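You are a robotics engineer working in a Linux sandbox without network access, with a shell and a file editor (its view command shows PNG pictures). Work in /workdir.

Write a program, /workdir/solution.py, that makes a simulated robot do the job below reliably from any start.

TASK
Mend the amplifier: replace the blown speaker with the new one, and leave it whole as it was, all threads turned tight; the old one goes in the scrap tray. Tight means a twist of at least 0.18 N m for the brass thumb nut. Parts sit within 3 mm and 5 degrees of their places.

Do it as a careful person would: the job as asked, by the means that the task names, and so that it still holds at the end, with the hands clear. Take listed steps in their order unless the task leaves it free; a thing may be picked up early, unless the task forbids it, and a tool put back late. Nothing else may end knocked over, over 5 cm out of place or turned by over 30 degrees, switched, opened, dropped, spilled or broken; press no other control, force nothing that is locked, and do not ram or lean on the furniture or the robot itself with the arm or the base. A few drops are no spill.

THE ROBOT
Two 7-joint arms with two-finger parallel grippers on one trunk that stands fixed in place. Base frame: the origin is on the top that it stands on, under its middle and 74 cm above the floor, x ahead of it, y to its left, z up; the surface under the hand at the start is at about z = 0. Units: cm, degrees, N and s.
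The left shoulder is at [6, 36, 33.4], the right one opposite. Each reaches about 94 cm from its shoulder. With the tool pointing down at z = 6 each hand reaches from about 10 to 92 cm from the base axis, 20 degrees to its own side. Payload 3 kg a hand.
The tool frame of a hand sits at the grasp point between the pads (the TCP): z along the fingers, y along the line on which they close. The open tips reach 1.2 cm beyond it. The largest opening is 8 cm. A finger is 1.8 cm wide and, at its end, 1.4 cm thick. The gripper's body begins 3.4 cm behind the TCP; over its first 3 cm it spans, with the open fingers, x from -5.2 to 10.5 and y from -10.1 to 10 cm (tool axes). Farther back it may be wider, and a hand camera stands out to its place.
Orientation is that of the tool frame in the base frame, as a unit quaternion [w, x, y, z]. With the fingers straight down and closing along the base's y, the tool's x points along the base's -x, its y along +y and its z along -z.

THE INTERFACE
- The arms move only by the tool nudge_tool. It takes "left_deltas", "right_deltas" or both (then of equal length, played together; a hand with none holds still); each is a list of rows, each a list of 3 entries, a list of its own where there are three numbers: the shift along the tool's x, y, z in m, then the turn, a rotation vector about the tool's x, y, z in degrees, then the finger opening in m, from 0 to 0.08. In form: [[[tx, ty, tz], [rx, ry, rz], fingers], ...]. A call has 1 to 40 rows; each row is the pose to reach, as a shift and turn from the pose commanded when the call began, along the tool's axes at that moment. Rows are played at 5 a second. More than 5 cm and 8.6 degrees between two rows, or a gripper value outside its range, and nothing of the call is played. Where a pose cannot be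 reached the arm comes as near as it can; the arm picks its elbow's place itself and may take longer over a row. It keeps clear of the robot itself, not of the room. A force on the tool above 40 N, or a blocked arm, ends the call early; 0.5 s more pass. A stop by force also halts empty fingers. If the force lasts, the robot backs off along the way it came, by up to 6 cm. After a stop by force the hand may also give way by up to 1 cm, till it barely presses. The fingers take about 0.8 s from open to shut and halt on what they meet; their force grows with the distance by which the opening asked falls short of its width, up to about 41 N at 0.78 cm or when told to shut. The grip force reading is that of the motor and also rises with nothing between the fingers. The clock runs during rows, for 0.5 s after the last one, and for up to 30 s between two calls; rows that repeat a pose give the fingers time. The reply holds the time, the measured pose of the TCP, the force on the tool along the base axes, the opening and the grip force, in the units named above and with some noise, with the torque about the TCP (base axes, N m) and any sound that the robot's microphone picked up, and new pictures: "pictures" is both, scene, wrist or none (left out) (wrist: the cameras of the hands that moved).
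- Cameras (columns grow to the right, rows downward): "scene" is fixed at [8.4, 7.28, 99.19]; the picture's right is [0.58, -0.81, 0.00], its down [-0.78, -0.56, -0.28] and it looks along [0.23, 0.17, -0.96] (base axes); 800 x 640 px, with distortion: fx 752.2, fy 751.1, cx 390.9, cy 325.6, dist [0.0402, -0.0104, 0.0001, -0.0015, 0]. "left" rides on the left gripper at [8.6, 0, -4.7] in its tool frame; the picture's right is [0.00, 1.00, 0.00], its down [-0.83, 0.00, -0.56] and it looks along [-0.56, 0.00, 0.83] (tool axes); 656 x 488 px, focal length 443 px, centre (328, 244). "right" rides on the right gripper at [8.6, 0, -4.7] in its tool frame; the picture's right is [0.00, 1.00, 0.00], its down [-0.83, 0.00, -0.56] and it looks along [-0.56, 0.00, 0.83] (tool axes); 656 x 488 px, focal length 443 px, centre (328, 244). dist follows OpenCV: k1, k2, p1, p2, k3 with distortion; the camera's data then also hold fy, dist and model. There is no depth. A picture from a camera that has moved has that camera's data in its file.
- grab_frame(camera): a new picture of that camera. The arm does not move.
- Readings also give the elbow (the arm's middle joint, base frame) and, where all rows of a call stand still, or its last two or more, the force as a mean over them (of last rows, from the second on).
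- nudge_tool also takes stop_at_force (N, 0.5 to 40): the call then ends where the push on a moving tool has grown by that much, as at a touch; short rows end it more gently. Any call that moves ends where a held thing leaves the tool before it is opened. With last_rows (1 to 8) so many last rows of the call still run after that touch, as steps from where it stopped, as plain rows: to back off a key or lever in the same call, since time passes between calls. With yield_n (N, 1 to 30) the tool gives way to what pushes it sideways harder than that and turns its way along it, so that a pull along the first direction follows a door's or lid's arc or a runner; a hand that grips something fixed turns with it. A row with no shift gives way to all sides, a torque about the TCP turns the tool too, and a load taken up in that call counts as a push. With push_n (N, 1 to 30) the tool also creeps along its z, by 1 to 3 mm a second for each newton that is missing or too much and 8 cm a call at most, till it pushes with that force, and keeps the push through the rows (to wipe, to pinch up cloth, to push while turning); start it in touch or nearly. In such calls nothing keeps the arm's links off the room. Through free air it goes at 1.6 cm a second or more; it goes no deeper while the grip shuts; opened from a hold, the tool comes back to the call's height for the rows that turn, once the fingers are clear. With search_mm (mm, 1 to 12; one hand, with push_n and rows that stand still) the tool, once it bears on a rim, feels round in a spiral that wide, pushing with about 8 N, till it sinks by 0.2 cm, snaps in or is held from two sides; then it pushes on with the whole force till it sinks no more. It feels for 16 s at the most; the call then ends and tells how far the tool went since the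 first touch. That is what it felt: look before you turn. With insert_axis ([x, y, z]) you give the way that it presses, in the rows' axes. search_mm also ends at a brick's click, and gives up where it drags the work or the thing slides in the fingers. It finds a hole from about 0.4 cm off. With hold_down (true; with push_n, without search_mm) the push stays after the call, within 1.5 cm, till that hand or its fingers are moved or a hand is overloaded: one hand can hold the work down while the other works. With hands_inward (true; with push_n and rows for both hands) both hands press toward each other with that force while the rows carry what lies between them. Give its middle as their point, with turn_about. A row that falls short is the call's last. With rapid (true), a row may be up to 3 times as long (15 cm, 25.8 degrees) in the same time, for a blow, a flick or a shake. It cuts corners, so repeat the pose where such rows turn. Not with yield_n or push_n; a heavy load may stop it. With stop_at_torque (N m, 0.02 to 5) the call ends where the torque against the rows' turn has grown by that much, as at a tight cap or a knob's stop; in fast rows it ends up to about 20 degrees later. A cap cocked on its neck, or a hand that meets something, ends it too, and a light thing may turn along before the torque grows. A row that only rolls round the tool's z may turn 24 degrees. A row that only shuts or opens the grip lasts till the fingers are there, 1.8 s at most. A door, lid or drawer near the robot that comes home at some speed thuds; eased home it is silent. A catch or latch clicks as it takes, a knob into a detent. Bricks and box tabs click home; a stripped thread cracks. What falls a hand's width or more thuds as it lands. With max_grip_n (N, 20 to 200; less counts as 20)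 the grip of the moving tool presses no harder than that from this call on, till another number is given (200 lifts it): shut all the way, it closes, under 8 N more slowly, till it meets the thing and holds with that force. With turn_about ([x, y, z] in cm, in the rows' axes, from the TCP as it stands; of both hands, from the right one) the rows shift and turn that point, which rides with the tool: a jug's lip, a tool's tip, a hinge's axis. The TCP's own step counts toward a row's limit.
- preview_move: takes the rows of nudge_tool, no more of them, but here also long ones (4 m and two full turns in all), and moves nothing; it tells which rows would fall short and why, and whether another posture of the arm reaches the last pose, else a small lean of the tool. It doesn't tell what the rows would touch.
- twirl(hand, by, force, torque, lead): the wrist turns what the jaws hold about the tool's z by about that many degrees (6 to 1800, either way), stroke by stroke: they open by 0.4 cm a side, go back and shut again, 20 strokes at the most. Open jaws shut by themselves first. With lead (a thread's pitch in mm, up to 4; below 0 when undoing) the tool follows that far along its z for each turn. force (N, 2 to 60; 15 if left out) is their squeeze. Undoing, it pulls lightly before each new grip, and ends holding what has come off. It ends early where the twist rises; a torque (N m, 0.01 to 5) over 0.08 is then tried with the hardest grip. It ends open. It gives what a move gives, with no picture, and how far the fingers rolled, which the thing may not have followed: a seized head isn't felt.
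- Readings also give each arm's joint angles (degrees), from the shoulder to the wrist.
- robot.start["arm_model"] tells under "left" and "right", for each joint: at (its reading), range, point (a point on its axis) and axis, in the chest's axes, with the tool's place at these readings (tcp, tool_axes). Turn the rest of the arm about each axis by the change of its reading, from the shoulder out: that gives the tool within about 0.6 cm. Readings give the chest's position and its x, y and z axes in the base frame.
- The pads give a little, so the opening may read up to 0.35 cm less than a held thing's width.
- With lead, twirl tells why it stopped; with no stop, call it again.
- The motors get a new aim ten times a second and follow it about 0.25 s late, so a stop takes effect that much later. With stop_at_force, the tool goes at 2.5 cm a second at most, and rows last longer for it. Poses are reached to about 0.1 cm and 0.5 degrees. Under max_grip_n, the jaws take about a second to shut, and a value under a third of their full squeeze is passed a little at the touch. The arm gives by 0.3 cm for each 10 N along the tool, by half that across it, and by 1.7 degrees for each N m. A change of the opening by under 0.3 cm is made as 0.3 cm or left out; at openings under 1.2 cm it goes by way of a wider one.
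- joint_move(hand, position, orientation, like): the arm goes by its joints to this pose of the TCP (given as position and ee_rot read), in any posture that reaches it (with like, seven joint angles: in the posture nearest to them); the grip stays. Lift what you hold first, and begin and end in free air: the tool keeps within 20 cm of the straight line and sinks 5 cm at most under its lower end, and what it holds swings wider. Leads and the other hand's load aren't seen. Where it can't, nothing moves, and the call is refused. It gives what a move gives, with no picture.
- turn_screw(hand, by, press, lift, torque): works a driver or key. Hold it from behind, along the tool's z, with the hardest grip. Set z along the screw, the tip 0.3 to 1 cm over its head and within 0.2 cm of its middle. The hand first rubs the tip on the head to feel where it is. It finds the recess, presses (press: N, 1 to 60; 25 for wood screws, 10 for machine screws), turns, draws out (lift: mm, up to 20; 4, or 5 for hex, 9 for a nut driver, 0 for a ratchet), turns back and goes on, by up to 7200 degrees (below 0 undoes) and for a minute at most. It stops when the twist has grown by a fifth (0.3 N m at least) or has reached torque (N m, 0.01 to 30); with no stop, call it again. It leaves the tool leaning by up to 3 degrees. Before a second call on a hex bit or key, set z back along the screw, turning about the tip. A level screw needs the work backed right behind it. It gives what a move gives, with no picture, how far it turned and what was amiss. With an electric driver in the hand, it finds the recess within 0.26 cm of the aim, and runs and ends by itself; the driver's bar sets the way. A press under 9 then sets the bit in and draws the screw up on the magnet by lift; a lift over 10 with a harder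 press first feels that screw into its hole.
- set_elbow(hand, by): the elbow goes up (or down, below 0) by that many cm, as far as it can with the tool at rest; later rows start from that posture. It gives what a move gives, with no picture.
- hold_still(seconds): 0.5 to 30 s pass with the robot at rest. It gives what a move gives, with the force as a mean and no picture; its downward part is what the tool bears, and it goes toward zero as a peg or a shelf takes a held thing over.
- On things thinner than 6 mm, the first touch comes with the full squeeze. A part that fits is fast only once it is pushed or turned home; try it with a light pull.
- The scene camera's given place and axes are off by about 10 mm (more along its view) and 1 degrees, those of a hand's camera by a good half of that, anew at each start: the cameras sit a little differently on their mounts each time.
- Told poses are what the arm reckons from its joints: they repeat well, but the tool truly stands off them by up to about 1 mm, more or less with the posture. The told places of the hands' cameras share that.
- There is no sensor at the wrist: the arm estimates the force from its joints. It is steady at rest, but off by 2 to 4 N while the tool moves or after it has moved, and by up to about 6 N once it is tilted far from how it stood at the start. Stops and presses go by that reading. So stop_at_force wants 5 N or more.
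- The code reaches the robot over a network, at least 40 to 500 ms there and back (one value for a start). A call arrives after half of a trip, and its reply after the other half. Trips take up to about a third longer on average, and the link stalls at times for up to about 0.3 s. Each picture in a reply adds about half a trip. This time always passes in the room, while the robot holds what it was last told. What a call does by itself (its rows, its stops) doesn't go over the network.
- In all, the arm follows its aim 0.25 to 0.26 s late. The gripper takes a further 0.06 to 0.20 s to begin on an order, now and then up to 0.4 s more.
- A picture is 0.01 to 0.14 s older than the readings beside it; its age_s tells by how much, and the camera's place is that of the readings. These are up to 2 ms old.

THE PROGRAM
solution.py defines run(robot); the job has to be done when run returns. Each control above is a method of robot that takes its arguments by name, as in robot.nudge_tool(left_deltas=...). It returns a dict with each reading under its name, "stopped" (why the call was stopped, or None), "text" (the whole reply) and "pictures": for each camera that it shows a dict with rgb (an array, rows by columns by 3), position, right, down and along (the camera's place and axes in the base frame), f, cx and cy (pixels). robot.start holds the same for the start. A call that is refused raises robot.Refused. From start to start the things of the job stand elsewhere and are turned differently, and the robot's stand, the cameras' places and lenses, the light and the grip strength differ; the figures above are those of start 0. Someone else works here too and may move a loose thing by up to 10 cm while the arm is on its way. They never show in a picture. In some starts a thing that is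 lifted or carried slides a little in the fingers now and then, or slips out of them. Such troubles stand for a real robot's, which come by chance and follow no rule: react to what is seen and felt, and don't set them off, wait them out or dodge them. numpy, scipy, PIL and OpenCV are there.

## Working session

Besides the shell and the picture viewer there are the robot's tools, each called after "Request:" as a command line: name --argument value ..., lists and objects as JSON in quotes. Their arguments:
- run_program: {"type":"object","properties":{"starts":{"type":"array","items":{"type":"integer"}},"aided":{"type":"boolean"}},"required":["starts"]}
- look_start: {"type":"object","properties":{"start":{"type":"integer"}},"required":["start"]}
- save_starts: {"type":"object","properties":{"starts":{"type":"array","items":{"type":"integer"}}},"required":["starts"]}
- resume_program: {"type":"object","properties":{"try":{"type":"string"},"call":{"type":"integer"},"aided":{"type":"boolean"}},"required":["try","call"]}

Start 0 reads:
clock: 0.0
left_position: [39.36, 57.59, 36.13]
left_ee_rot: [0.0, 0.0, 1.0, 0.0]
left_contact_force: [-0.1, -0.1, 0.0]
left_moment: [0.0, 0.0, 0.0]
left_finger_gap: 8.01
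left_grasp_force: 0.0
left_joint angles: [-31.0, -27.8, -1.7, 142.2, -0.9, 65.6, -32.2]
left_elbow: [-0.5, 32.4, 65.19]
right_position: [48.5, 1.53, 32.2]
right_ee_rot: [0.0, 0.0, 1.0, 0.0]
right_contact_force: [-0.1, -0.1, 0.1]
right_moment: [0.03, -0.01, -0.01]
right_finger_gap: 8.01
right_grasp_force: 0.1
right_joint angles: [36.8, 3.8, 4.7, 115.3, -0.3, 60.9, 41.7]
right_elbow: [13.81, -29.3, 64.39]
chest position: [-0.01, -0.0, 33.39]
chest axes: [[1.0, 0.0, 0.0], [0.0, 1.0, 0.0], [0.0, 0.0, 1.0]]
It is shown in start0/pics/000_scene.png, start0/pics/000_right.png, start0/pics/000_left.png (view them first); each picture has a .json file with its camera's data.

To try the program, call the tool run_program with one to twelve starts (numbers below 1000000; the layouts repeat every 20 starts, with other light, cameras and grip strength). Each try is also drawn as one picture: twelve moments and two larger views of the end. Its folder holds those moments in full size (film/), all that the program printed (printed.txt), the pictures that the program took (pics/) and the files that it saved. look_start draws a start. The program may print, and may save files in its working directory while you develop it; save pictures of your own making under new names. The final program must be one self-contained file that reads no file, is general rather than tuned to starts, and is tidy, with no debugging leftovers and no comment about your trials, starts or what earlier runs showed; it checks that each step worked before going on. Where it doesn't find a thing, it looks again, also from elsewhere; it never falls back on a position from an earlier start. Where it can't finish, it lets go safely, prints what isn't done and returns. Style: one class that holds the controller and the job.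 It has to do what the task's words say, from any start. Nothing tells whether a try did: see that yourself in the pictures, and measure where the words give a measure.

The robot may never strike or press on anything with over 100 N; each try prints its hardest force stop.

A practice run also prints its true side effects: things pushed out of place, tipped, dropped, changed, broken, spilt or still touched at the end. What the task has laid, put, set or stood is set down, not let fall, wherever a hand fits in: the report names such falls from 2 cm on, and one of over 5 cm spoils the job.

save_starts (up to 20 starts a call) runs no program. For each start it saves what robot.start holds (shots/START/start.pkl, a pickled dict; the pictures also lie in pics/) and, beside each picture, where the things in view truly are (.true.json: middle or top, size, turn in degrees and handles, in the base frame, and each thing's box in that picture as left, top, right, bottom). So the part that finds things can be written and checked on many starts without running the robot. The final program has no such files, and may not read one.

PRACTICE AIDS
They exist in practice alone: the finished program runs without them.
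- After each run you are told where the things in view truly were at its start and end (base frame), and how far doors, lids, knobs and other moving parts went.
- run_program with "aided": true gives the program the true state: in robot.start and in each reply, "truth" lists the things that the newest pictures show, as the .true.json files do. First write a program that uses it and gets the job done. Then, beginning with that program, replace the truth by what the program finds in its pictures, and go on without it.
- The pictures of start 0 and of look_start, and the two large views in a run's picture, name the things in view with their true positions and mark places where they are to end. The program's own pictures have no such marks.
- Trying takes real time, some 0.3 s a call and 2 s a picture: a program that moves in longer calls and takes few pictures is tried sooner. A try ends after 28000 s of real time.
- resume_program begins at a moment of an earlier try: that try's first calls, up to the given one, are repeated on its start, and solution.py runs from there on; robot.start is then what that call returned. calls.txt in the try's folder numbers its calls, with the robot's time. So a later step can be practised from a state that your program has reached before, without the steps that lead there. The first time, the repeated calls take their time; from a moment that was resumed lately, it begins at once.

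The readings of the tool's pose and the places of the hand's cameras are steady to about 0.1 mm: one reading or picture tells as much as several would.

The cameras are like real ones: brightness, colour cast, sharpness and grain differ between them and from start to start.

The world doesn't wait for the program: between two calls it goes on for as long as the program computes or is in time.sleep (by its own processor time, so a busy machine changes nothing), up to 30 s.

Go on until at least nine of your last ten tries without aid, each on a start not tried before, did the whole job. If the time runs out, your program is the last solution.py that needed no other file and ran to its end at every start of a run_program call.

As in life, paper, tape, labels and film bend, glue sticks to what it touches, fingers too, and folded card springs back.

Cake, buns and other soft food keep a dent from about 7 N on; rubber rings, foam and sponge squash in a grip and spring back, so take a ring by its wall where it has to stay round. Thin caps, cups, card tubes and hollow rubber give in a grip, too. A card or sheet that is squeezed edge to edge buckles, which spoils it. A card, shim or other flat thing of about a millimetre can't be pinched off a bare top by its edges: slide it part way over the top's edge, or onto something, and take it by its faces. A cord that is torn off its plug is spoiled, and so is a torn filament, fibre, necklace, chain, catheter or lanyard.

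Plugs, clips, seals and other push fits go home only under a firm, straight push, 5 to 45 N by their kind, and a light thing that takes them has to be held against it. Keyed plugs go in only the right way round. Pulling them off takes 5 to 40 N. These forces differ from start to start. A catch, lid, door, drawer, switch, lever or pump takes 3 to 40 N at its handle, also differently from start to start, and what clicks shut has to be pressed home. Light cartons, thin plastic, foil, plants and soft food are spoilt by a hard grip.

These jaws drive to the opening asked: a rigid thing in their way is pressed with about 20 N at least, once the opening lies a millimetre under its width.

```bash
cd /workdir; ls -laR . | head -50; cat start0/pics/*.json; nproc; free -g; python3 -V
```

```text
.:
total 16
drwxr-xr-x  4 agent agent 4096 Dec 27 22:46 .
drwxr-xr-x 22 root  root  4096 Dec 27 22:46 ..
drwxr-xr-x  2 agent agent 4096 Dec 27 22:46 pics
drwxr-xr-x  3 agent agent 4096 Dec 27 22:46 start0

./pics:
total 8
drwxr-xr-x 2 agent agent 4096 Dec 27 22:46 .
drwxr-xr-x 4 agent agent 4096 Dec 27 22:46 ..

./start0:
total 12
drwxr-xr-x 3 agent agent 4096 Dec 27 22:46 .
drwxr-xr-x 4 agent agent 4096 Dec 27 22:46 ..
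drwxr-xr-x 2 agent agent 4096 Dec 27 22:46 pics

./start0/pics:
total 1560
drwxr-xr-x 2 agent agent   4096 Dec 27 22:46 .
drwxr-xr-x 3 agent agent   4096 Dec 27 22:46 ..
-rw-r--r-- 1 agent agent    193 Jan  1  1970 000_left.json
-rw-r--r-- 1 agent agent 389267 Jan  1  1970 000_left.png
-rw-r--r-- 1 agent agent    192 Jan  1  1970 000_right.json
-rw-r--r-- 1 agent agent 462478 Jan  1  1970 000_right.png
-rw-r--r-- 1 agent agent    269 Jan  1  1970 000_scene.json
-rw-r--r-- 1 agent agent 717375 Jan  1  1970 000_scene.png
{"position": [30.72, 57.67, 40.92], "right": [-0.0016, 1.0, -0.0018], "down": [0.8267, 0.0024, 0.5626], "along": [0.5626, -0.0006, -0.8267], "f": 442.7, "cx": 328.0, "cy": 244.0, "age_s": 0.02}{"position": [39.97, 1.43, 36.89], "right": [-0.001, 1.0, -0.0014], "down": [0.8267, 0.0017, 0.5627], "along": [0.5627, -0.0006, -0.8267], "f": 442.7, "cx": 328.0, "cy": 244.0, "age_s": 0.023}{"position": [8.4, 7.28, 99.19], "right": [0.585, -0.811, 0.0], "down": [-0.7781, -0.5612, -0.2822], "along": [0.2289, 0.1651, -0.9594], "f": 752.2, "cx": 390.9, "cy": 325.6, "fy": 751.1, "dist": [0.0402, -0.0104, 0.0001, -0.0015, 0], "model": "radial", "age_s": 0.071}2
               total        used        free      shared  buff/cache   available
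Mem:               3           0           3           0           0           3
Swap:              0           0           0
Python 3.13.15
```

View /workdir/start0/pics/000_scene.png

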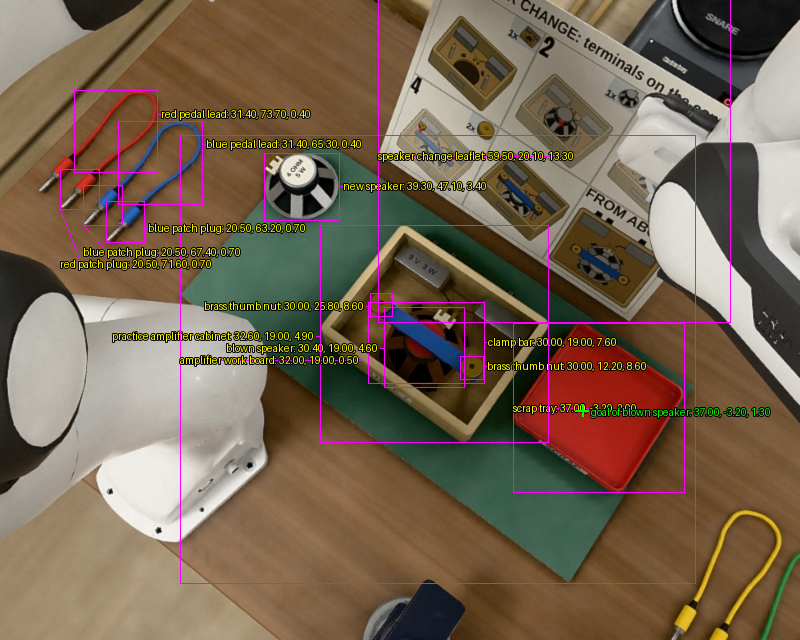

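View /workdir/start0/pics/000_right.png

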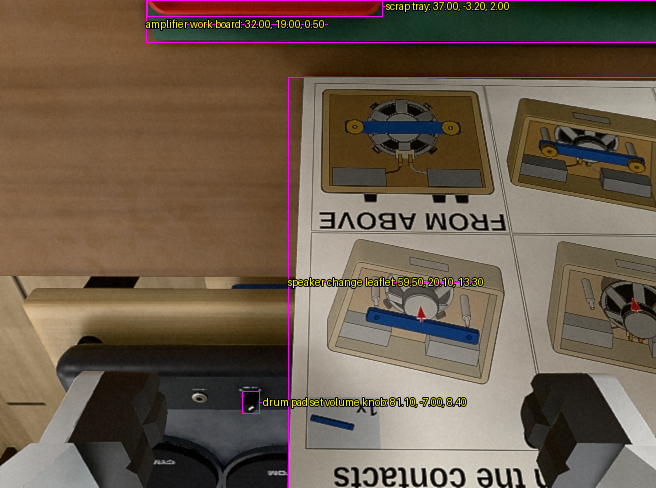

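View /workdir/start0/pics/000_left.png

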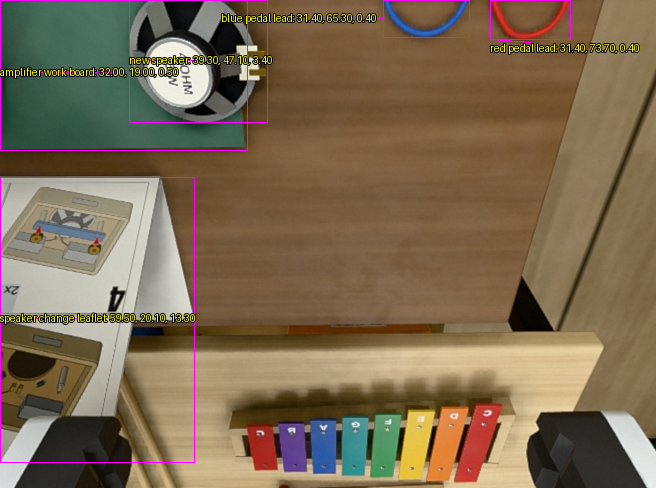

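Request:
save_starts --starts '[0,1,2,3,4,5,6,7,8,9,10,11,12,13,14,15,16,17,18,19]'

```text
shots/0: start.pkl, pics/000_scene.true.json, pics/000_right.true.json, pics/000_left.true.json
shots/1: start.pkl, pics/000_scene.true.json, pics/000_right.true.json, pics/000_left.true.json
shots/2: start.pkl, pics/000_scene.true.json, pics/000_right.true.json, pics/000_left.true.json
shots/3: start.pkl, pics/000_scene.true.json, pics/000_right.true.json, pics/000_left.true.json
shots/4: start.pkl, pics/000_scene.true.json, pics/000_right.true.json, pics/000_left.true.json
shots/5: start.pkl, pics/000_scene.true.json, pics/000_right.true.json, pics/000_left.true.json
shots/6: start.pkl, pics/000_scene.true.json, pics/000_right.true.json, pics/000_left.true.json
shots/7: start.pkl, pics/000_scene.true.json, pics/000_right.true.json, pics/000_left.true.json
shots/8: start.pkl, pics/000_scene.true.json, pics/000_right.true.json, pics/000_left.true.json
shots/9: start.pkl, pics/000_scene.true.json, pics/000_right.true.json, pics/000_left.true.json
shots/10: start.pkl, pics/000_scene.true.json, pics/000_right.true.json, pics/000_left.true.json
shots/11: start.pkl, pics/000_scene.true.json, pics/000_right.true.json, pics/000_left.true.json
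shots/12: start.pkl, pics/000_scene.true.json, pics/000_right.true.json, pics/000_left.true.json
shots/13: start.pkl, pics/000_scene.true.json, pics/000_right.true.json, pics/000_left.true.json
shots/14: start.pkl, pics/000_scene.true.json, pics/000_right.true.json, pics/000_left.true.json
shots/15: start.pkl, pics/000_scene.true.json, pics/000_right.true.json, pics/000_left.true.json
shots/16: start.pkl, pics/000_scene.true.json, pics/000_right.true.json, pics/000_left.true.json
shots/17: start.pkl, pics/000_scene.true.json, pics/000_right.true.json, pics/000_left.true.json
shots/18: start.pkl, pics/000_scene.true.json, pics/000_right.true.json, pics/000_left.true.json
shots/19: start.pkl, pics/000_scene.true.json, pics/000_right.true.json, pics/000_left.true.json
```

```bash
cd /workdir; ls -R shots | head -40; cat shots/0/pics/*scene.true.json
```

```text
shots:
0
1
10
11
12
13
14
15
16
17
18
19
2
3
4
5
6
7
8
9

shots/0:
pics
start.pkl

shots/0/pics:
000_left.json
000_left.png
000_left.true.json
000_right.json
000_right.png
000_right.true.json
000_scene.json
000_scene.png
000_scene.true.json

shots/1:
pics
start.pkl
{"time_s": 0.0, "things": [{"name": "new speaker", "centre": [39.3, 47.1, 3.4], "size": [10.3, 11.1, 5.0], "yaw": -1.0, "tilt": 0, "foot_top_z": [0.9, 5.9], "box": [264, 153, 339, 220]}, {"name": "clamp bar", "centre": [30.0, 19.0, 7.6], "size": [16.4, 2.2, 0.9], "yaw": -90.0, "tilt": 0, "foot_top_z": [7.1, 8.0], "box": [368, 302, 484, 383]}, {"name": "brass thumb nut", "centre": [30.0, 25.8, 8.6], "size": [2.6, 2.6, 1.2], "yaw": -90.0, "tilt": 0, "foot_top_z": [8.0, 9.2], "box": [370, 293, 392, 316]}, {"name": "brass thumb nut", "centre": [30.0, 12.2, 8.6], "size": [2.6, 2.6, 1.2], "yaw": -90.0, "tilt": 0, "foot_top_z": [8.0, 9.2], "box": [460, 356, 483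, 379]}, {"name": "blown speaker", "centre": [30.4, 19.0, 4.6], "size": [10.3, 11.1, 5.0], "yaw": -90.0, "tilt": 0, "foot_top_z": [2.1, 7.1], "box": [384, 307, 464, 387]}, {"name": "scrap tray", "top": [37.0, -3.2, 1.3], "size": [14.8, 14.8], "yaw": -90.0}, {"name": "speaker change leaflet", "centre": [59.5, 20.1, 13.3], "size": [42.0, 19.3, 26.5], "yaw": -90.0, "tilt": 0, "foot_top_z": [0.0, 26.5], "box": [378, -5, 730, 322]}, {"name": "scrap tray", "centre": [37.0, -3.2, 2.0], "size": [16.0, 16.0, 2.2], "yaw": -90.0, "tilt": 0, "foot_top_z": [0.9, 3.1], "box": [513, 323, 684, 492]}, {"name": "practice amplifier cabinet", "centre": [32.6, 19.0, 4.9], "size": [23.0, 19.3, 8.1], "yaw": -90.0, "tilt": 0, "foot_top_z": [0.9, 9.0], "box": [320, 225, 548, 442]}, {"name": "blue pedal lead", "centre": [31.4, 65.3, 0.4], "corners": [[24.0, 63.2, 0.7], [36.6, 63.3, 0.3], [37.0, 67.6, 0.3], [24.0, 67.4, 0.7]], "top_z": 0.7, "box": [118, 121, 202, 204]}, {"name": "amplifier work board", "centre": [32.0, 19.0, 0.5], "size": [62.0, 30.0, 0.9], "yaw": -90.0, "tilt": 0, "foot_top_z": [0.0, 0.9], "box": [180, 135, 695, 583]}, {"name": "red pedal lead", "centre": [31.4, 73.7, 0.4], "corners": [[24.0, 71.6, 0.7], [37.4, 72.5, 0.3], [37.0, 76.1, 0.3], [24.0, 75.8, 0.7]], "top_z": 0.7, "box": [74, 90, 157, 172]}, {"name": "blue patch plug", "centre": [20.5, 63.2, 0.7], "size": [1.4, 1.4, 7.0], "yaw": -90.0, "tilt": 90, "foot_top_z": [0.0, 1.4], "box": [106, 201, 144, 242]}, {"name": "blue patch plug", "centre": [20.5, 67.4, 0.7], "size": [1.4, 1.4, 7.0], "yaw": -90.0, "tilt": 90, "foot_top_z": [0.0, 1.4], "box": [83, 185, 122, 225]}, {"name": "drum pad set volume knob", "centre": [81.1, -7.0, 8.4], "handles": [[81.1, -7.0, 8.6]], "moves": "turns", "axis": [0.0, 0.0, -1.0], "pivot": [81.1, -7.0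, 7.5], "now": 0.0, "shut_open": [0.0, 270.0]}, {"name": "red patch plug", "centre": [20.5, 71.6, 0.7], "size": [1.4, 1.4, 7.0], "yaw": -90.0, "tilt": 90, "foot_top_z": [0.0, 1.4], "box": [60, 169, 99, 209]}]}
```

```bash
cd /workdir; mkdir -p tools out; cat > tools/summ.py <<'E'
import json,pickle,numpy as np,glob
for s in range(20):
    st=pickle.load(open(f'shots/{s}/start.pkl','rb'))
    T={}
    for c in ['scene','left','right']:
        for t in json.load(open(f'shots/{s}/pics/000_{c}.true.json'))['things']:
            T[(t['name'],tuple(t.get('centre',t.get('top'))))]=t
    print('---',s,'L',st['left_position'],st['left_ee_rot'],'R',st['right_position'],st['right_ee_rot'],'chest',st['chest position'],'cam',st['pictures']['scene']['position'])
    for (n,c),t in T.items():
        if any(k in n for k in ['speaker','nut','clamp','tray','cabinet','board']) and 'centre' in t:
            print('   ',n,c,t['size'],t['yaw'],t.get('foot_top_z'))
E
python3 tools/summ.py; python3 -c "
import pickle
st=pickle.load(open('shots/0/start.pkl','rb'))
for k,v in st.items():
    if k!='pictures': print(k,':',v)
print({k:v for k,v in st['pictures']['scene'].items() if k!='rgb'})
"
```

```text
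--- 0 L [39.36, 57.59, 36.13] [0.0, 0.0, 1.0, 0.0] R [48.5, 1.53, 32.2] [0.0, 0.0, 1.0, 0.0] chest [-0.01, -0.0, 33.39] cam [ 8.4   7.28 99.19]
    new speaker (39.3, 47.1, 3.4) [10.3, 11.1, 5.0] -1.0 [0.9, 5.9]
    clamp bar (30.0, 19.0, 7.6) [16.4, 2.2, 0.9] -90.0 [7.1, 8.0]
    brass thumb nut (30.0, 25.8, 8.6) [2.6, 2.6, 1.2] -90.0 [8.0, 9.2]
    brass thumb nut (30.0, 12.2, 8.6) [2.6, 2.6, 1.2] -90.0 [8.0, 9.2]
    blown speaker (30.4, 19.0, 4.6) [10.3, 11.1, 5.0] -90.0 [2.1, 7.1]
    speaker change leaflet (59.5, 20.1, 13.3) [42.0, 19.3, 26.5] -90.0 [0.0, 26.5]
    scrap tray (37.0, -3.2, 2.0) [16.0, 16.0, 2.2] -90.0 [0.9, 3.1]
    practice amplifier cabinet (32.6, 19.0, 4.9) [23.0, 19.3, 8.1] -90.0 [0.9, 9.0]
    amplifier work board (32.0, 19.0, 0.5) [62.0, 30.0, 0.9] -90.0 [0.0, 0.9]
--- 1 L [37.26, 41.77, 29.56] [0.0, 0.001, 1.0, 0.0] R [55.81, 4.37, 35.27] [0.0, 0.001, 1.0, 0.0] chest [-0.01, 0.0, 33.39] cam [11.2   6.22 95.12]
    new speaker (26.7, 39.3, 3.4) [10.3, 11.1, 5.0] 155.0 [0.9, 5.9]
    clamp bar (30.0, 19.0, 7.6) [16.4, 2.2, 0.9] -90.0 [7.1, 8.0]
    brass thumb nut (30.0, 25.8, 8.6) [2.6, 2.6, 1.2] -90.0 [8.0, 9.2]
    brass thumb nut (30.0, 12.2, 8.6) [2.6, 2.6, 1.2] -90.0 [8.0, 9.2]
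    blown speaker (30.4, 19.0, 4.6) [10.3, 11.1, 5.0] -90.0 [2.1, 7.1]
    speaker change leaflet (60.9, 12.7, 13.3) [42.0, 19.3, 26.5] -88.0 [0.0, 26.5]
    practice amplifier cabinet (32.7, 19.0, 4.9) [23.0, 19.3, 8.1] -90.0 [0.9, 9.0]
    amplifier work board (32.0, 19.0, 0.5) [62.0, 30.0, 0.9] -90.0 [0.0, 0.9]
    scrap tray (37.0, -3.2, 2.0) [16.0, 16.0, 2.2] -90.0 [0.9, 3.1]
--- 2 L [36.45, 53.99, 34.87] [0.0, 0.0, 1.0, 0.0] R [48.55, 1.61, 36.61] [0.0, 0.001, 1.0, -0.001] chest [-0.01, 0.0, 33.41] cam [-4.3  15.07 94.66]
    new speaker (33.7, 50.0, 3.4) [10.3, 11.1, 5.0] -79.0 [0.9, 5.9]
    clamp bar (30.0, 19.0, 7.6) [16.4, 2.2, 0.9] -90.0 [7.1, 8.0]
    brass thumb nut (30.0, 25.8, 8.6) [2.6, 2.6, 1.2] -90.0 [8.0, 9.2]
    brass thumb nut (30.0, 12.2, 8.6) [2.6, 2.6, 1.2] -90.0 [8.0, 9.2]
    blown speaker (30.4, 19.0, 4.6) [10.3, 11.1, 5.0] -90.0 [2.1, 7.1]
    speaker change leaflet (60.4, 19.5, 13.3) [42.0, 19.3, 26.5] -90.0 [0.0, 26.5]
    scrap tray (37.0, -3.2, 2.0) [16.0, 16.0, 2.2] -90.0 [0.9, 3.1]
    practice amplifier cabinet (32.6, 19.0, 4.9) [23.0, 19.3, 8.1] -90.0 [0.9, 9.0]
    amplifier work board (32.0, 19.0, 0.5) [62.0, 30.0, 0.9] -90.0 [0.0, 0.9]
--- 3 L [42.23, 52.1, 36.5] [-0.001, 0.004, 1.0, 0.0] R [54.41, 0.35, 33.38] [0.0, 0.0, 1.0, 0.0] chest [-0.0, 0.01, 33.41] cam [ 6.31 17.46 97.52]
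    new speaker (39.3, 43.8, 3.4) [10.3, 11.1, 5.0] -96.0 [0.9, 5.9]
    clamp bar (30.0, 19.0, 7.6) [16.4, 2.2, 0.9] -90.0 [7.1, 8.0]
    brass thumb nut (30.0, 25.8, 8.6) [2.6, 2.6, 1.2] -90.0 [8.0, 9.2]
    brass thumb nut (30.0, 12.2, 8.6) [2.6, 2.6, 1.2] -90.0 [8.0, 9.2]
    blown speaker (30.4, 19.0, 4.6) [10.3, 11.1, 5.0] -90.0 [2.1, 7.1]
    speaker change leaflet (60.9, 18.6, 13.3) [42.0, 19.3, 26.5] -89.0 [0.0, 26.5]
    scrap tray (37.0, -3.2, 2.0) [16.0, 16.0, 2.2] -90.0 [0.9, 3.1]
    practice amplifier cabinet (32.7, 19.0, 4.9) [23.0, 19.3, 8.1] -90.0 [0.9, 9.0]
    amplifier work board (32.0, 19.0, 0.5) [62.0, 30.0, 0.9] -90.0 [0.0, 0.9]
--- 4 L [43.39, 51.27, 37.34] [0.0, 0.0, 1.0, 0.0] R [59.04, 6.08, 34.06] [0.0, -0.001, 1.0, 0.0] chest [0.02, -0.0, 33.39] cam [-18.87 -27.65  61.64]
    new speaker (28.9, 44.7, 3.4) [10.3, 11.1, 5.0] -159.0 [0.9, 5.9]
    clamp bar (30.0, 19.0, 7.6) [16.4, 2.2, 0.9] -90.0 [7.1, 8.0]
    brass thumb nut (30.0, 25.8, 8.6) [2.6, 2.6, 1.2] -90.0 [8.0, 9.2]
    brass thumb nut (30.0, 12.2, 8.6) [2.6, 2.6, 1.2] -90.0 [8.0, 9.2]
    blown speaker (30.4, 19.0, 4.6) [10.3, 11.1, 5.0] -90.0 [2.1, 7.1]
    speaker change leaflet (60.3, 6.8, 13.3) [42.0, 19.3, 26.5] -90.0 [0.0, 26.5]
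    scrap tray (37.0, -3.2, 2.0) [16.0, 16.0, 2.2] -90.0 [0.9, 3.1]
    practice amplifier cabinet (32.6, 19.0, 4.9) [23.0, 19.3, 8.1] -90.0 [0.9, 9.0]
--- 5 L [45.85, 49.12, 37.37] [0.001, 0.002, 1.0, 0.0] R [53.93, 3.17, 35.62] [0.0, 0.0, 1.0, 0.0] chest [-0.01, -0.01, 33.4] cam [ 4.37 24.82 97.8 ]
    new speaker (28.2, 42.5, 3.4) [10.3, 11.1, 5.0] 151.0 [0.9, 5.9]
    clamp bar (30.0, 19.0, 7.6) [16.4, 2.2, 0.9] -90.0 [7.1, 8.0]
    brass thumb nut (30.0, 25.8, 8.6) [2.6, 2.6, 1.2] -90.0 [8.0, 9.2]
    brass thumb nut (30.0, 12.2, 8.6) [2.6, 2.6, 1.2] -90.0 [8.0, 9.2]
    blown speaker (30.4, 19.0, 4.6) [10.3, 11.1, 5.0] -90.0 [2.1, 7.1]
    speaker change leaflet (60.2, 22.3, 13.3) [42.0, 19.3, 26.5] -88.0 [0.0, 26.5]
    scrap tray (37.0, -3.2, 2.0) [16.0, 16.0, 2.2] -90.0 [0.9, 3.1]
    practice amplifier cabinet (32.6, 19.0, 4.9) [23.0, 19.3, 8.1] -90.0 [0.9, 9.0]
    amplifier work board (32.0, 19.0, 0.5) [62.0, 30.0, 0.9] -90.0 [0.0, 0.9]
--- 6 L [41.6, 52.73, 34.77] [0.0, 0.001, 1.0, 0.0] R [55.81, 4.41, 27.45] [0.0, 0.0, 1.0, 0.001] chest [0.01, -0.01, 33.4] cam [ 8.54 -1.63 93.65]
    new speaker (30.8, 42.3, 3.4) [10.3, 11.1, 5.0] 146.0 [0.9, 5.9]
    clamp bar (30.0, 19.0, 7.6) [16.4, 2.2, 0.9] -90.0 [7.1, 8.0]
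    brass thumb nut (30.0, 25.8, 8.6) [2.6, 2.6, 1.2] -90.0 [8.0, 9.2]
    brass thumb nut (30.0, 12.2, 8.6) [2.6, 2.6, 1.2] -90.0 [8.0, 9.2]
    blown speaker (30.4, 19.0, 4.6) [10.3, 11.1, 5.0] -90.0 [2.1, 7.1]
    speaker change leaflet (59.3, 18.5, 13.3) [42.0, 19.3, 26.5] -89.0 [0.0, 26.5]
    scrap tray (37.0, -3.2, 2.0) [16.0, 16.0, 2.2] -90.0 [0.9, 3.1]
    practice amplifier cabinet (32.7, 19.0, 4.9) [23.0, 19.3, 8.1] -90.0 [0.9, 9.0]
    amplifier work board (32.0, 19.0, 0.5) [62.0, 30.0, 0.9] -90.0 [0.0, 0.9]
--- 7 L [43.75, 53.77, 34.09] [-0.002, 0.001, 1.0, 0.0] R [59.17, 1.61, 26.81] [0.0, 0.001, 1.0, 0.0] chest [-0.0, 0.0, 33.4] cam [11.33 20.66 97.86]
    new speaker (36.3, 45.4, 3.4) [10.3, 11.1, 5.0] 180.0 [0.9, 5.9]
    clamp bar (30.0, 19.0, 7.6) [16.4, 2.2, 0.9] -90.0 [7.1, 8.0]
    brass thumb nut (30.0, 25.8, 8.6) [2.6, 2.6, 1.2] -90.0 [8.0, 9.2]
    brass thumb nut (30.0, 12.2, 8.6) [2.6, 2.6, 1.2] -90.0 [8.0, 9.2]
    blown speaker (30.4, 19.0, 4.6) [10.3, 11.1, 5.0] -90.0 [2.1, 7.1]
    speaker change leaflet (60.5, 20.7, 13.3) [42.0, 19.3, 26.5] -93.0 [0.0, 26.5]
    scrap tray (37.0, -3.2, 2.0) [16.0, 16.0, 2.2] -90.0 [0.9, 3.1]
    practice amplifier cabinet (32.7, 19.0, 4.9) [23.0, 19.3, 8.1] -90.0 [0.9, 9.0]
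    amplifier work board (32.0, 19.0, 0.5) [62.0, 30.0, 0.9] -90.0 [0.0, 0.9]
--- 8 L [43.02, 47.48, 28.4] [0.0, 0.0, 1.0, 0.0] R [56.76, 9.64, 26.58] [0.0, 0.0, 1.0, 0.0] chest [0.0, 0.0, 33.39] cam [11.77  9.23 96.18]
    new speaker (41.7, 40.9, 3.4) [10.3, 11.1, 5.0] -175.0 [0.9, 5.9]
    clamp bar (30.0, 19.0, 7.6) [16.4, 2.2, 0.9] -90.0 [7.1, 8.0]
    brass thumb nut (30.0, 25.8, 8.6) [2.6, 2.6, 1.2] -90.0 [8.0, 9.2]
    brass thumb nut (30.0, 12.2, 8.6) [2.6, 2.6, 1.2] -90.0 [8.0, 9.2]
    blown speaker (30.4, 19.0, 4.6) [10.3, 11.1, 5.0] -90.0 [2.1, 7.1]
    speaker change leaflet (60.2, 20.4, 13.3) [42.0, 19.3, 26.5] -90.0 [0.0, 26.5]
    scrap tray (37.0, -3.2, 2.0) [16.0, 16.0, 2.2] -90.0 [0.9, 3.1]
    practice amplifier cabinet (32.6, 19.0, 4.9) [23.0, 19.3, 8.1] -90.0 [0.9, 9.0]
    amplifier work board (32.0, 19.0, 0.5) [62.0, 30.0, 0.9] -90.0 [0.0, 0.9]
--- 9 L [37.46, 40.01, 28.84] [-0.001, 0.001, 1.0, 0.0] R [65.88, 1.3, 28.33] [-0.001, 0.0, 1.0, -0.001] chest [0.0, 0.01, 33.4] cam [13.12  4.32 95.74]
    new speaker (41.6, 47.3, 3.4) [10.3, 11.1, 5.0] -98.0 [0.9, 5.9]
    clamp bar (30.0, 19.0, 7.6) [16.4, 2.2, 0.9] -90.0 [7.1, 8.0]
    brass thumb nut (30.0, 25.8, 8.6) [2.6, 2.6, 1.2] -90.0 [8.0, 9.2]
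    brass thumb nut (30.0, 12.2, 8.6) [2.6, 2.6, 1.2] -90.0 [8.0, 9.2]
    blown speaker (30.4, 19.0, 4.6) [10.3, 11.1, 5.0] -90.0 [2.1, 7.1]
    speaker change leaflet (59.8, 20.3, 13.3) [42.0, 19.3, 26.5] -89.0 [0.0, 26.5]
    practice amplifier cabinet (32.7, 19.0, 4.9) [23.0, 19.3, 8.1] -90.0 [0.9, 9.0]
    amplifier work board (32.0, 19.0, 0.5) [62.0, 30.0, 0.9] -90.0 [0.0, 0.9]
    scrap tray (37.0, -3.2, 2.0) [16.0, 16.0, 2.2] -90.0 [0.9, 3.1]
--- 10 L [37.69, 55.63, 27.54] [0.0, 0.0, 1.0, 0.0] R [47.78, 8.48, 36.55] [0.001, 0.0, 1.0, 0.0] chest [0.01, 0.0, 33.39] cam [ 8.03 24.92 98.84]
    new speaker (35.3, 45.3, 3.4) [10.3, 11.1, 5.0] -116.0 [0.9, 5.9]
    clamp bar (30.0, 19.0, 7.6) [16.4, 2.2, 0.9] -90.0 [7.1, 8.0]
    brass thumb nut (30.0, 25.8, 8.6) [2.6, 2.6, 1.2] -90.0 [8.0, 9.2]
    brass thumb nut (30.0, 12.2, 8.6) [2.6, 2.6, 1.2] -90.0 [8.0, 9.2]
    blown speaker (30.4, 19.0, 4.6) [10.3, 11.1, 5.0] -90.0 [2.1, 7.1]
    speaker change leaflet (61.0, 21.7, 13.3) [42.0, 19.3, 26.5] -90.0 [0.0, 26.5]
    practice amplifier cabinet (32.7, 19.0, 4.9) [23.0, 19.3, 8.1] -90.0 [0.9, 9.0]
    scrap tray (37.0, -3.2, 2.0) [16.0, 16.0, 2.2] -90.0 [0.9, 3.1]
    amplifier work board (32.0, 19.0, 0.5) [62.0, 30.0, 0.9] -90.0 [0.0, 0.9]
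--- 11 L [39.72, 56.67, 37.42] [0.0, 0.001, 1.0, 0.0] R [56.87, 6.04, 26.95] [0.0, -0.002, 1.0, -0.001] chest [-0.01, 0.01, 33.39] cam [ 9.69 16.09 99.18]
    new speaker (30.0, 42.1, 3.4) [10.3, 11.1, 5.0] 152.0 [0.9, 5.9]
    clamp bar (30.0, 19.0, 7.6) [16.4, 2.2, 0.9] -90.0 [7.1, 8.0]
    brass thumb nut (30.0, 25.8, 8.6) [2.6, 2.6, 1.2] -90.0 [8.0, 9.2]
    brass thumb nut (30.0, 12.2, 8.6) [2.6, 2.6, 1.2] -90.0 [8.0, 9.2]
    blown speaker (30.4, 19.0, 4.6) [10.3, 11.1, 5.0] -90.0 [2.1, 7.1]
    speaker change leaflet (60.0, 18.3, 13.3) [42.0, 19.3, 26.5] -94.0 [0.0, 26.5]
    scrap tray (37.0, -3.2, 2.0) [16.0, 16.0, 2.2] -90.0 [0.9, 3.1]
    practice amplifier cabinet (32.7, 19.0, 4.9) [23.0, 19.3, 8.1] -90.0 [0.9, 9.0]
    amplifier work board (32.0, 19.0, 0.5) [62.0, 30.0, 0.9] -90.0 [0.0, 0.9]
--- 12 L [33.71, 43.75, 35.12] [0.001, 0.0, 1.0, 0.002] R [58.27, 6.24, 28.03] [0.0, 0.0, 1.0, 0.0] chest [0.0, 0.01, 33.41] cam [ -1.04 -13.83  84.4 ]
    new speaker (30.4, 45.4, 3.4) [10.3, 11.1, 5.0] 156.0 [0.9, 5.9]
    clamp bar (30.0, 19.0, 7.6) [16.4, 2.2, 0.9] -90.0 [7.1, 8.0]
    brass thumb nut (30.0, 25.8, 8.6) [2.6, 2.6, 1.2] -90.0 [8.0, 9.2]
    brass thumb nut (30.0, 12.2, 8.6) [2.6, 2.6, 1.2] -90.0 [8.0, 9.2]
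    blown speaker (30.4, 19.0, 4.6) [10.3, 11.1, 5.0] -90.0 [2.1, 7.1]
    speaker change leaflet (59.7, 16.6, 13.3) [42.0, 19.3, 26.5] -91.0 [0.0, 26.5]
    scrap tray (37.0, -3.2, 2.0) [16.0, 16.0, 2.2] -90.0 [0.9, 3.1]
    practice amplifier cabinet (32.7, 19.0, 4.9) [23.0, 19.3, 8.1] -90.0 [0.9, 9.0]
    amplifier work board (32.0, 19.0, 0.5) [62.0, 30.0, 0.9] -90.0 [0.0, 0.9]
--- 13 L [35.33, 47.44, 32.6] [0.0, 0.0, 1.0, 0.0] R [48.61, 1.7, 37.14] [0.0, 0.0, 1.0, 0.002] chest [0.01, 0.01, 33.4] cam [ 1.34 16.76 94.19]
    new speaker (25.7, 40.1, 3.4) [10.3, 11.1, 5.0] 144.0 [0.9, 5.9]
    clamp bar (30.0, 19.0, 7.6) [16.4, 2.2, 0.9] -90.0 [7.1, 8.0]
    brass thumb nut (30.0, 25.8, 8.6) [2.6, 2.6, 1.2] -90.0 [8.0, 9.2]
    brass thumb nut (30.0, 12.2, 8.6) [2.6, 2.6, 1.2] -90.0 [8.0, 9.2]
    blown speaker (30.4, 19.0, 4.6) [10.3, 11.1, 5.0] -90.0 [2.1, 7.1]
    speaker change leaflet (60.2, 22.0, 13.3) [42.0, 19.3, 26.5] -91.0 [0.0, 26.5]
    scrap tray (37.0, -3.2, 2.0) [16.0, 16.0, 2.2] -90.0 [0.9, 3.1]
    practice amplifier cabinet (32.6, 19.0, 4.9) [23.0, 19.3, 8.1] -90.0 [0.9, 9.0]
    amplifier work board (32.0, 19.0, 0.5) [62.0, 30.0, 0.9] -90.0 [0.0, 0.9]
--- 14 L [32.19, 42.42, 34.71] [0.001, 0.004, 1.0, -0.002] R [58.78, 11.73, 28.88] [0.0, 0.0, 1.0, 0.0] chest [0.0, 0.01, 33.41] cam [ 7.52 13.68 97.5 ]
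    new speaker (39.9, 45.9, 3.4) [10.3, 11.1, 5.0] 48.0 [0.9, 5.9]
    clamp bar (30.0, 19.0, 7.6) [16.4, 2.2, 0.9] -90.0 [7.1, 8.0]
    brass thumb nut (30.0, 25.8, 8.6) [2.6, 2.6, 1.2] -90.0 [8.0, 9.2]
    brass thumb nut (30.0, 12.2, 8.6) [2.6, 2.6, 1.2] -90.0 [8.0, 9.2]
    blown speaker (30.4, 19.0, 4.6) [10.3, 11.1, 5.0] -90.0 [2.1, 7.1]
    speaker change leaflet (59.3, 20.0, 13.3) [42.0, 19.3, 26.5] -89.0 [0.0, 26.5]
    practice amplifier cabinet (32.7, 19.0, 4.9) [23.0, 19.3, 8.1] -90.0 [0.9, 9.0]
    scrap tray (37.0, -3.2, 2.0) [16.0, 16.0, 2.2] -90.0 [0.9, 3.1]
    amplifier work board (32.0, 19.0, 0.5) [62.0, 30.0, 0.9] -90.0 [0.0, 0.9]
--- 15 L [46.8, 48.27, 29.45] [0.003, 0.002, 1.0, 0.003] R [55.56, 6.88, 34.15] [0.0, 0.001, 1.0, 0.0] chest [-0.0, 0.01, 33.41] cam [ -4.66  -7.27 126.19]
    new speaker (26.8, 43.9, 3.4) [10.3, 11.1, 5.0] 66.0 [0.9, 5.9]
    clamp bar (30.0, 19.0, 7.6) [16.4, 2.2, 0.9] -90.0 [7.1, 8.0]
    brass thumb nut (30.0, 25.8, 8.6) [2.6, 2.6, 1.2] -90.0 [8.0, 9.2]
    brass thumb nut (30.0, 12.2, 8.6) [2.6, 2.6, 1.2] -90.0 [8.0, 9.2]
    blown speaker (30.4, 19.0, 4.6) [10.3, 11.1, 5.0] -90.0 [2.1, 7.1]
    speaker change leaflet (59.1, 18.7, 13.3) [42.0, 19.3, 26.5] -91.0 [0.0, 26.5]
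    scrap tray (37.0, -3.2, 2.0) [16.0, 16.0, 2.2] -90.0 [0.9, 3.1]
    practice amplifier cabinet (32.7, 19.0, 4.9) [23.0, 19.3, 8.1] -90.0 [0.9, 9.0]
    amplifier work board (32.0, 19.0, 0.5) [62.0, 30.0, 0.9] -90.0 [0.0, 0.9]
--- 16 L [38.63, 49.39, 31.88] [0.0, 0.0, 1.0, 0.0] R [55.02, 10.3, 31.07] [0.0, 0.0, 1.0, 0.001] chest [-0.0, -0.0, 33.4] cam [ 5.51  7.16 94.13]
    new speaker (41.8, 41.7, 3.4) [10.3, 11.1, 5.0] 178.0 [0.9, 5.9]
    clamp bar (30.0, 19.0, 7.6) [16.4, 2.2, 0.9] -90.0 [7.1, 8.0]
    brass thumb nut (30.0, 25.8, 8.6) [2.6, 2.6, 1.2] -90.0 [8.0, 9.2]
    brass thumb nut (30.0, 12.2, 8.6) [2.6, 2.6, 1.2] -90.0 [8.0, 9.2]
    blown speaker (30.4, 19.0, 4.6) [10.3, 11.1, 5.0] -90.0 [2.1, 7.1]
    speaker change leaflet (59.7, 27.4, 13.3) [42.0, 19.3, 26.5] -87.0 [0.0, 26.5]
    practice amplifier cabinet (32.6, 19.0, 4.9) [23.0, 19.3, 8.1] -90.0 [0.9, 9.0]
    scrap tray (37.0, -3.2, 2.0) [16.0, 16.0, 2.2] -90.0 [0.9, 3.1]
    amplifier work board (32.0, 19.0, 0.5) [62.0, 30.0, 0.9] -90.0 [0.0, 0.9]
--- 17 L [37.14, 49.69, 34.99] [0.0, 0.001, 1.0, 0.0] R [62.67, 1.71, 33.06] [0.001, 0.0, 1.0, -0.001] chest [0.01, -0.02, 33.4] cam [ 5.28 16.8  95.1 ]
    new speaker (38.1, 45.4, 3.4) [10.3, 11.1, 5.0] 152.0 [0.9, 5.9]
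    clamp bar (30.0, 19.0, 7.6) [16.4, 2.2, 0.9] -90.0 [7.1, 8.0]
    brass thumb nut (30.0, 25.8, 8.6) [2.6, 2.6, 1.2] -90.0 [8.0, 9.2]
    brass thumb nut (30.0, 12.2, 8.6) [2.6, 2.6, 1.2] -90.0 [8.0, 9.2]
    blown speaker (30.4, 19.0, 4.6) [10.3, 11.1, 5.0] -90.0 [2.1, 7.1]
    speaker change leaflet (60.0, 18.1, 13.3) [42.0, 19.3, 26.5] -92.0 [0.0, 26.5]
    scrap tray (37.0, -3.2, 2.0) [16.0, 16.0, 2.2] -90.0 [0.9, 3.1]
    practice amplifier cabinet (32.7, 19.0, 4.9) [23.0, 19.3, 8.1] -90.0 [0.9, 9.0]
--- 18 L [42.24, 51.89, 37.45] [0.001, 0.0, 1.0, 0.0] R [60.13, 8.43, 26.52] [0.0, 0.0, 1.0, 0.0] chest [-0.0, 0.02, 33.4] cam [ 9.44  8.18 97.23]
    new speaker (25.6, 40.8, 3.4) [10.3, 11.1, 5.0] 107.0 [0.9, 5.9]
    clamp bar (30.0, 19.0, 7.6) [16.4, 2.2, 0.9] -90.0 [7.1, 8.0]
    brass thumb nut (30.0, 25.8, 8.6) [2.6, 2.6, 1.2] -90.0 [8.0, 9.2]
    brass thumb nut (30.0, 12.2, 8.6) [2.6, 2.6, 1.2] -90.0 [8.0, 9.2]
    blown speaker (30.4, 19.0, 4.6) [10.3, 11.1, 5.0] -90.0 [2.1, 7.1]
    speaker change leaflet (58.8, 15.6, 13.3) [42.0, 19.3, 26.5] -90.0 [0.0, 26.5]
    scrap tray (37.0, -3.2, 2.0) [16.0, 16.0, 2.2] -90.0 [0.9, 3.1]
    practice amplifier cabinet (32.7, 19.0, 4.9) [23.0, 19.3, 8.1] -90.0 [0.9, 9.0]
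    amplifier work board (32.0, 19.0, 0.5) [62.0, 30.0, 0.9] -90.0 [0.0, 0.9]
--- 19 L [31.5, 43.23, 32.75] [0.0, 0.0, 1.0, 0.001] R [53.83, 3.64, 30.56] [0.0, 0.0, 1.0, 0.0] chest [-0.0, -0.02, 33.4] cam [ 6.57  9.45 96.64]
    new speaker (39.2, 46.4, 3.4) [10.3, 11.1, 5.0] 0.0 [0.9, 5.9]
    clamp bar (30.0, 19.0, 7.6) [16.4, 2.2, 0.9] -90.0 [7.1, 8.0]
    brass thumb nut (30.0, 25.8, 8.6) [2.6, 2.6, 1.2] -90.0 [8.0, 9.2]
    brass thumb nut (30.0, 12.2, 8.6) [2.6, 2.6, 1.2] -90.0 [8.0, 9.2]
    blown speaker (30.4, 19.0, 4.6) [10.3, 11.1, 5.0] -90.0 [2.1, 7.1]
    speaker change leaflet (59.1, 19.1, 13.3) [42.0, 19.3, 26.5] -89.0 [0.0, 26.5]
    scrap tray (37.0, -3.2, 2.0) [16.0, 16.0, 2.2] -90.0 [0.9, 3.1]
    practice amplifier cabinet (32.7, 19.0, 4.9) [23.0, 19.3, 8.1] -90.0 [0.9, 9.0]
    amplifier work board (32.0, 19.0, 0.5) [62.0, 30.0, 0.9] -90.0 [0.0, 0.9]
stopped : None
text : clock: 0.0
left_position: [39.36, 57.59, 36.13]
left_ee_rot: [0.0, 0.0, 1.0, 0.0]
left_contact_force: [-0.1, -0.1, 0.0]
left_moment: [0.0, 0.0, 0.0]
left_finger_gap: 8.01
left_grasp_force: 0.0
left_joint angles: [-31.0, -27.8, -1.7, 142.2, -0.9, 65.6, -32.2]
left_elbow: [-0.5, 32.4, 65.19]
right_position: [48.5, 1.53, 32.2]
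right_ee_rot: [0.0, 0.0, 1.0, 0.0]
right_contact_force: [-0.1, -0.1, 0.1]
right_moment: [0.03, -0.01, -0.01]
right_finger_gap: 8.01
right_grasp_force: 0.1
right_joint angles: [36.8, 3.8, 4.7, 115.3, -0.3, 60.9, 41.7]
right_elbow: [13.81, -29.3, 64.39]
chest position: [-0.01, -0.0, 33.39]
chest axes: [[1.0, 0.0, 0.0], [0.0, 1.0, 0.0], [0.0, 0.0, 1.0]]
clock : 0.0
left_position : [39.36, 57.59, 36.13]
left_ee_rot : [0.0, 0.0, 1.0, 0.0]
left_contact_force : [-0.1, -0.1, 0.0]
left_moment : [0.0, 0.0, 0.0]
left_finger_gap : 8.01
left_grasp_force : 0.0
left_joint angles : [-31.0, -27.8, -1.7, 142.2, -0.9, 65.6, -32.2]
left_elbow : [-0.5, 32.4, 65.19]
right_position : [48.5, 1.53, 32.2]
right_ee_rot : [0.0, 0.0, 1.0, 0.0]
right_contact_force : [-0.1, -0.1, 0.1]
right_moment : [0.03, -0.01, -0.01]
right_finger_gap : 8.01
right_grasp_force : 0.1
right_joint angles : [36.8, 3.8, 4.7, 115.3, -0.3, 60.9, 41.7]
right_elbow : [13.81, -29.3, 64.39]
chest position : [-0.01, -0.0, 33.39]
chest axes : [[1.0, 0.0, 0.0], [0.0, 1.0, 0.0], [0.0, 0.0, 1.0]]
arm_model : {'left': {'at': [-31.0, -27.82, -1.74, 142.22, -0.88, 65.59, -32.15], 'range': [[-164.0, 164.0], [-99.0, 99.0], [-164.0, 164.0], [6.0, 174.0], [-164.0, 164.0], [-33.0, 179.0], [-209.0, 119.0]], 'point': [[6.0, 36.0, 0.0], [6.0, 36.0, 0.0], [-6.64, 28.4, 27.95], [-0.52, 32.38, 31.8], [31.9, 52.92, 23.44], [31.9, 52.92, 23.44], [39.35, 57.6, 12.74]], 'axis': [[0.0, 0.0, -1.0], [-0.5151, 0.8572, 0.0], [0.4, 0.2404, -0.8844], [-0.5378, 0.8429, -0.0142], [-0.7708, -0.4848, 0.4133], [-0.5325, 0.8464, -0.0002], [-0.0002, 0.0001, 1.0]], 'slides': [False, False, False, False, False, False, False], 'tcp': [39.35, 57.6, 2.74], 'tool_axes': [[-1.0, -0.0004, -0.0002], [-0.0004, 1.0, -0.0001], [0.0002, -0.0001, -1.0]]}, 'right': {'at': [36.82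, 3.82, 4.7, 115.31, -0.34, 60.86, 41.69], 'range': [[-164.0, 164.0], [-99.0, 99.0], [-164.0, 164.0], [6.0, 174.0], [-164.0, 164.0], [-33.0, 179.0], [-209.0, 119.0]], 'point': [[6.0, -36.0, 0.0], [6.0, -36.0, 0.0], [7.68, -34.74, 31.53], [13.85, -29.28, 30.99], [41.94, -4.34, 19.51], [41.94, -4.34, 19.51], [48.51, 1.51, 8.81]], 'axis': [[0.0, 0.0, 1.0], [-0.5993, 0.8006, 0.0], [0.0533, 0.0399, 0.9978], [-0.6627, 0.7489, 0.0055], [0.6525, 0.5809, -0.4866], [-0.6649, 0.747, 0.0002], [0.0001, 0.0004, -1.0]], 'slides': [False, False, False, False, False, False, False], 'tcp': [48.51, 1.52, -1.19], 'tool_axes': [[-1.0, 0.0004, -0.0001], [0.0004, 1.0, 0.0004], [0.0001, 0.0004, -1.0]]}}
{'position': array([ 8.4 ,  7.28, 99.19]), 'right': array([ 0.585, -0.811,  0.   ]), 'down': array([-0.7781, -0.5612, -0.2822]), 'along': array([ 0.2289,  0.1651, -0.9594]), 'f': 752.2, 'cx': 390.9, 'cy': 325.6, 'fy': 751.1, 'dist': array([ 0.0402, -0.0104,  0.0001, -0.0015,  0.    ]), 'model': 'radial', 'age_s': 0.071}
```

```bash
cd /workdir; python3 -c "
from PIL import Image
for k in range(4):
    im=Image.new('RGB',(1800,960))
    for i in range(6):
        s=k*6+i
        if s<20: im.paste(Image.open(f'shots/{s}/pics/000_scene.png').resize((600,480),Image.LANCZOS),(i%3*600,i//3*480))
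    im.save(f'out/m{k}.jpg',quality=90)
"
```

```text
(no output)
```

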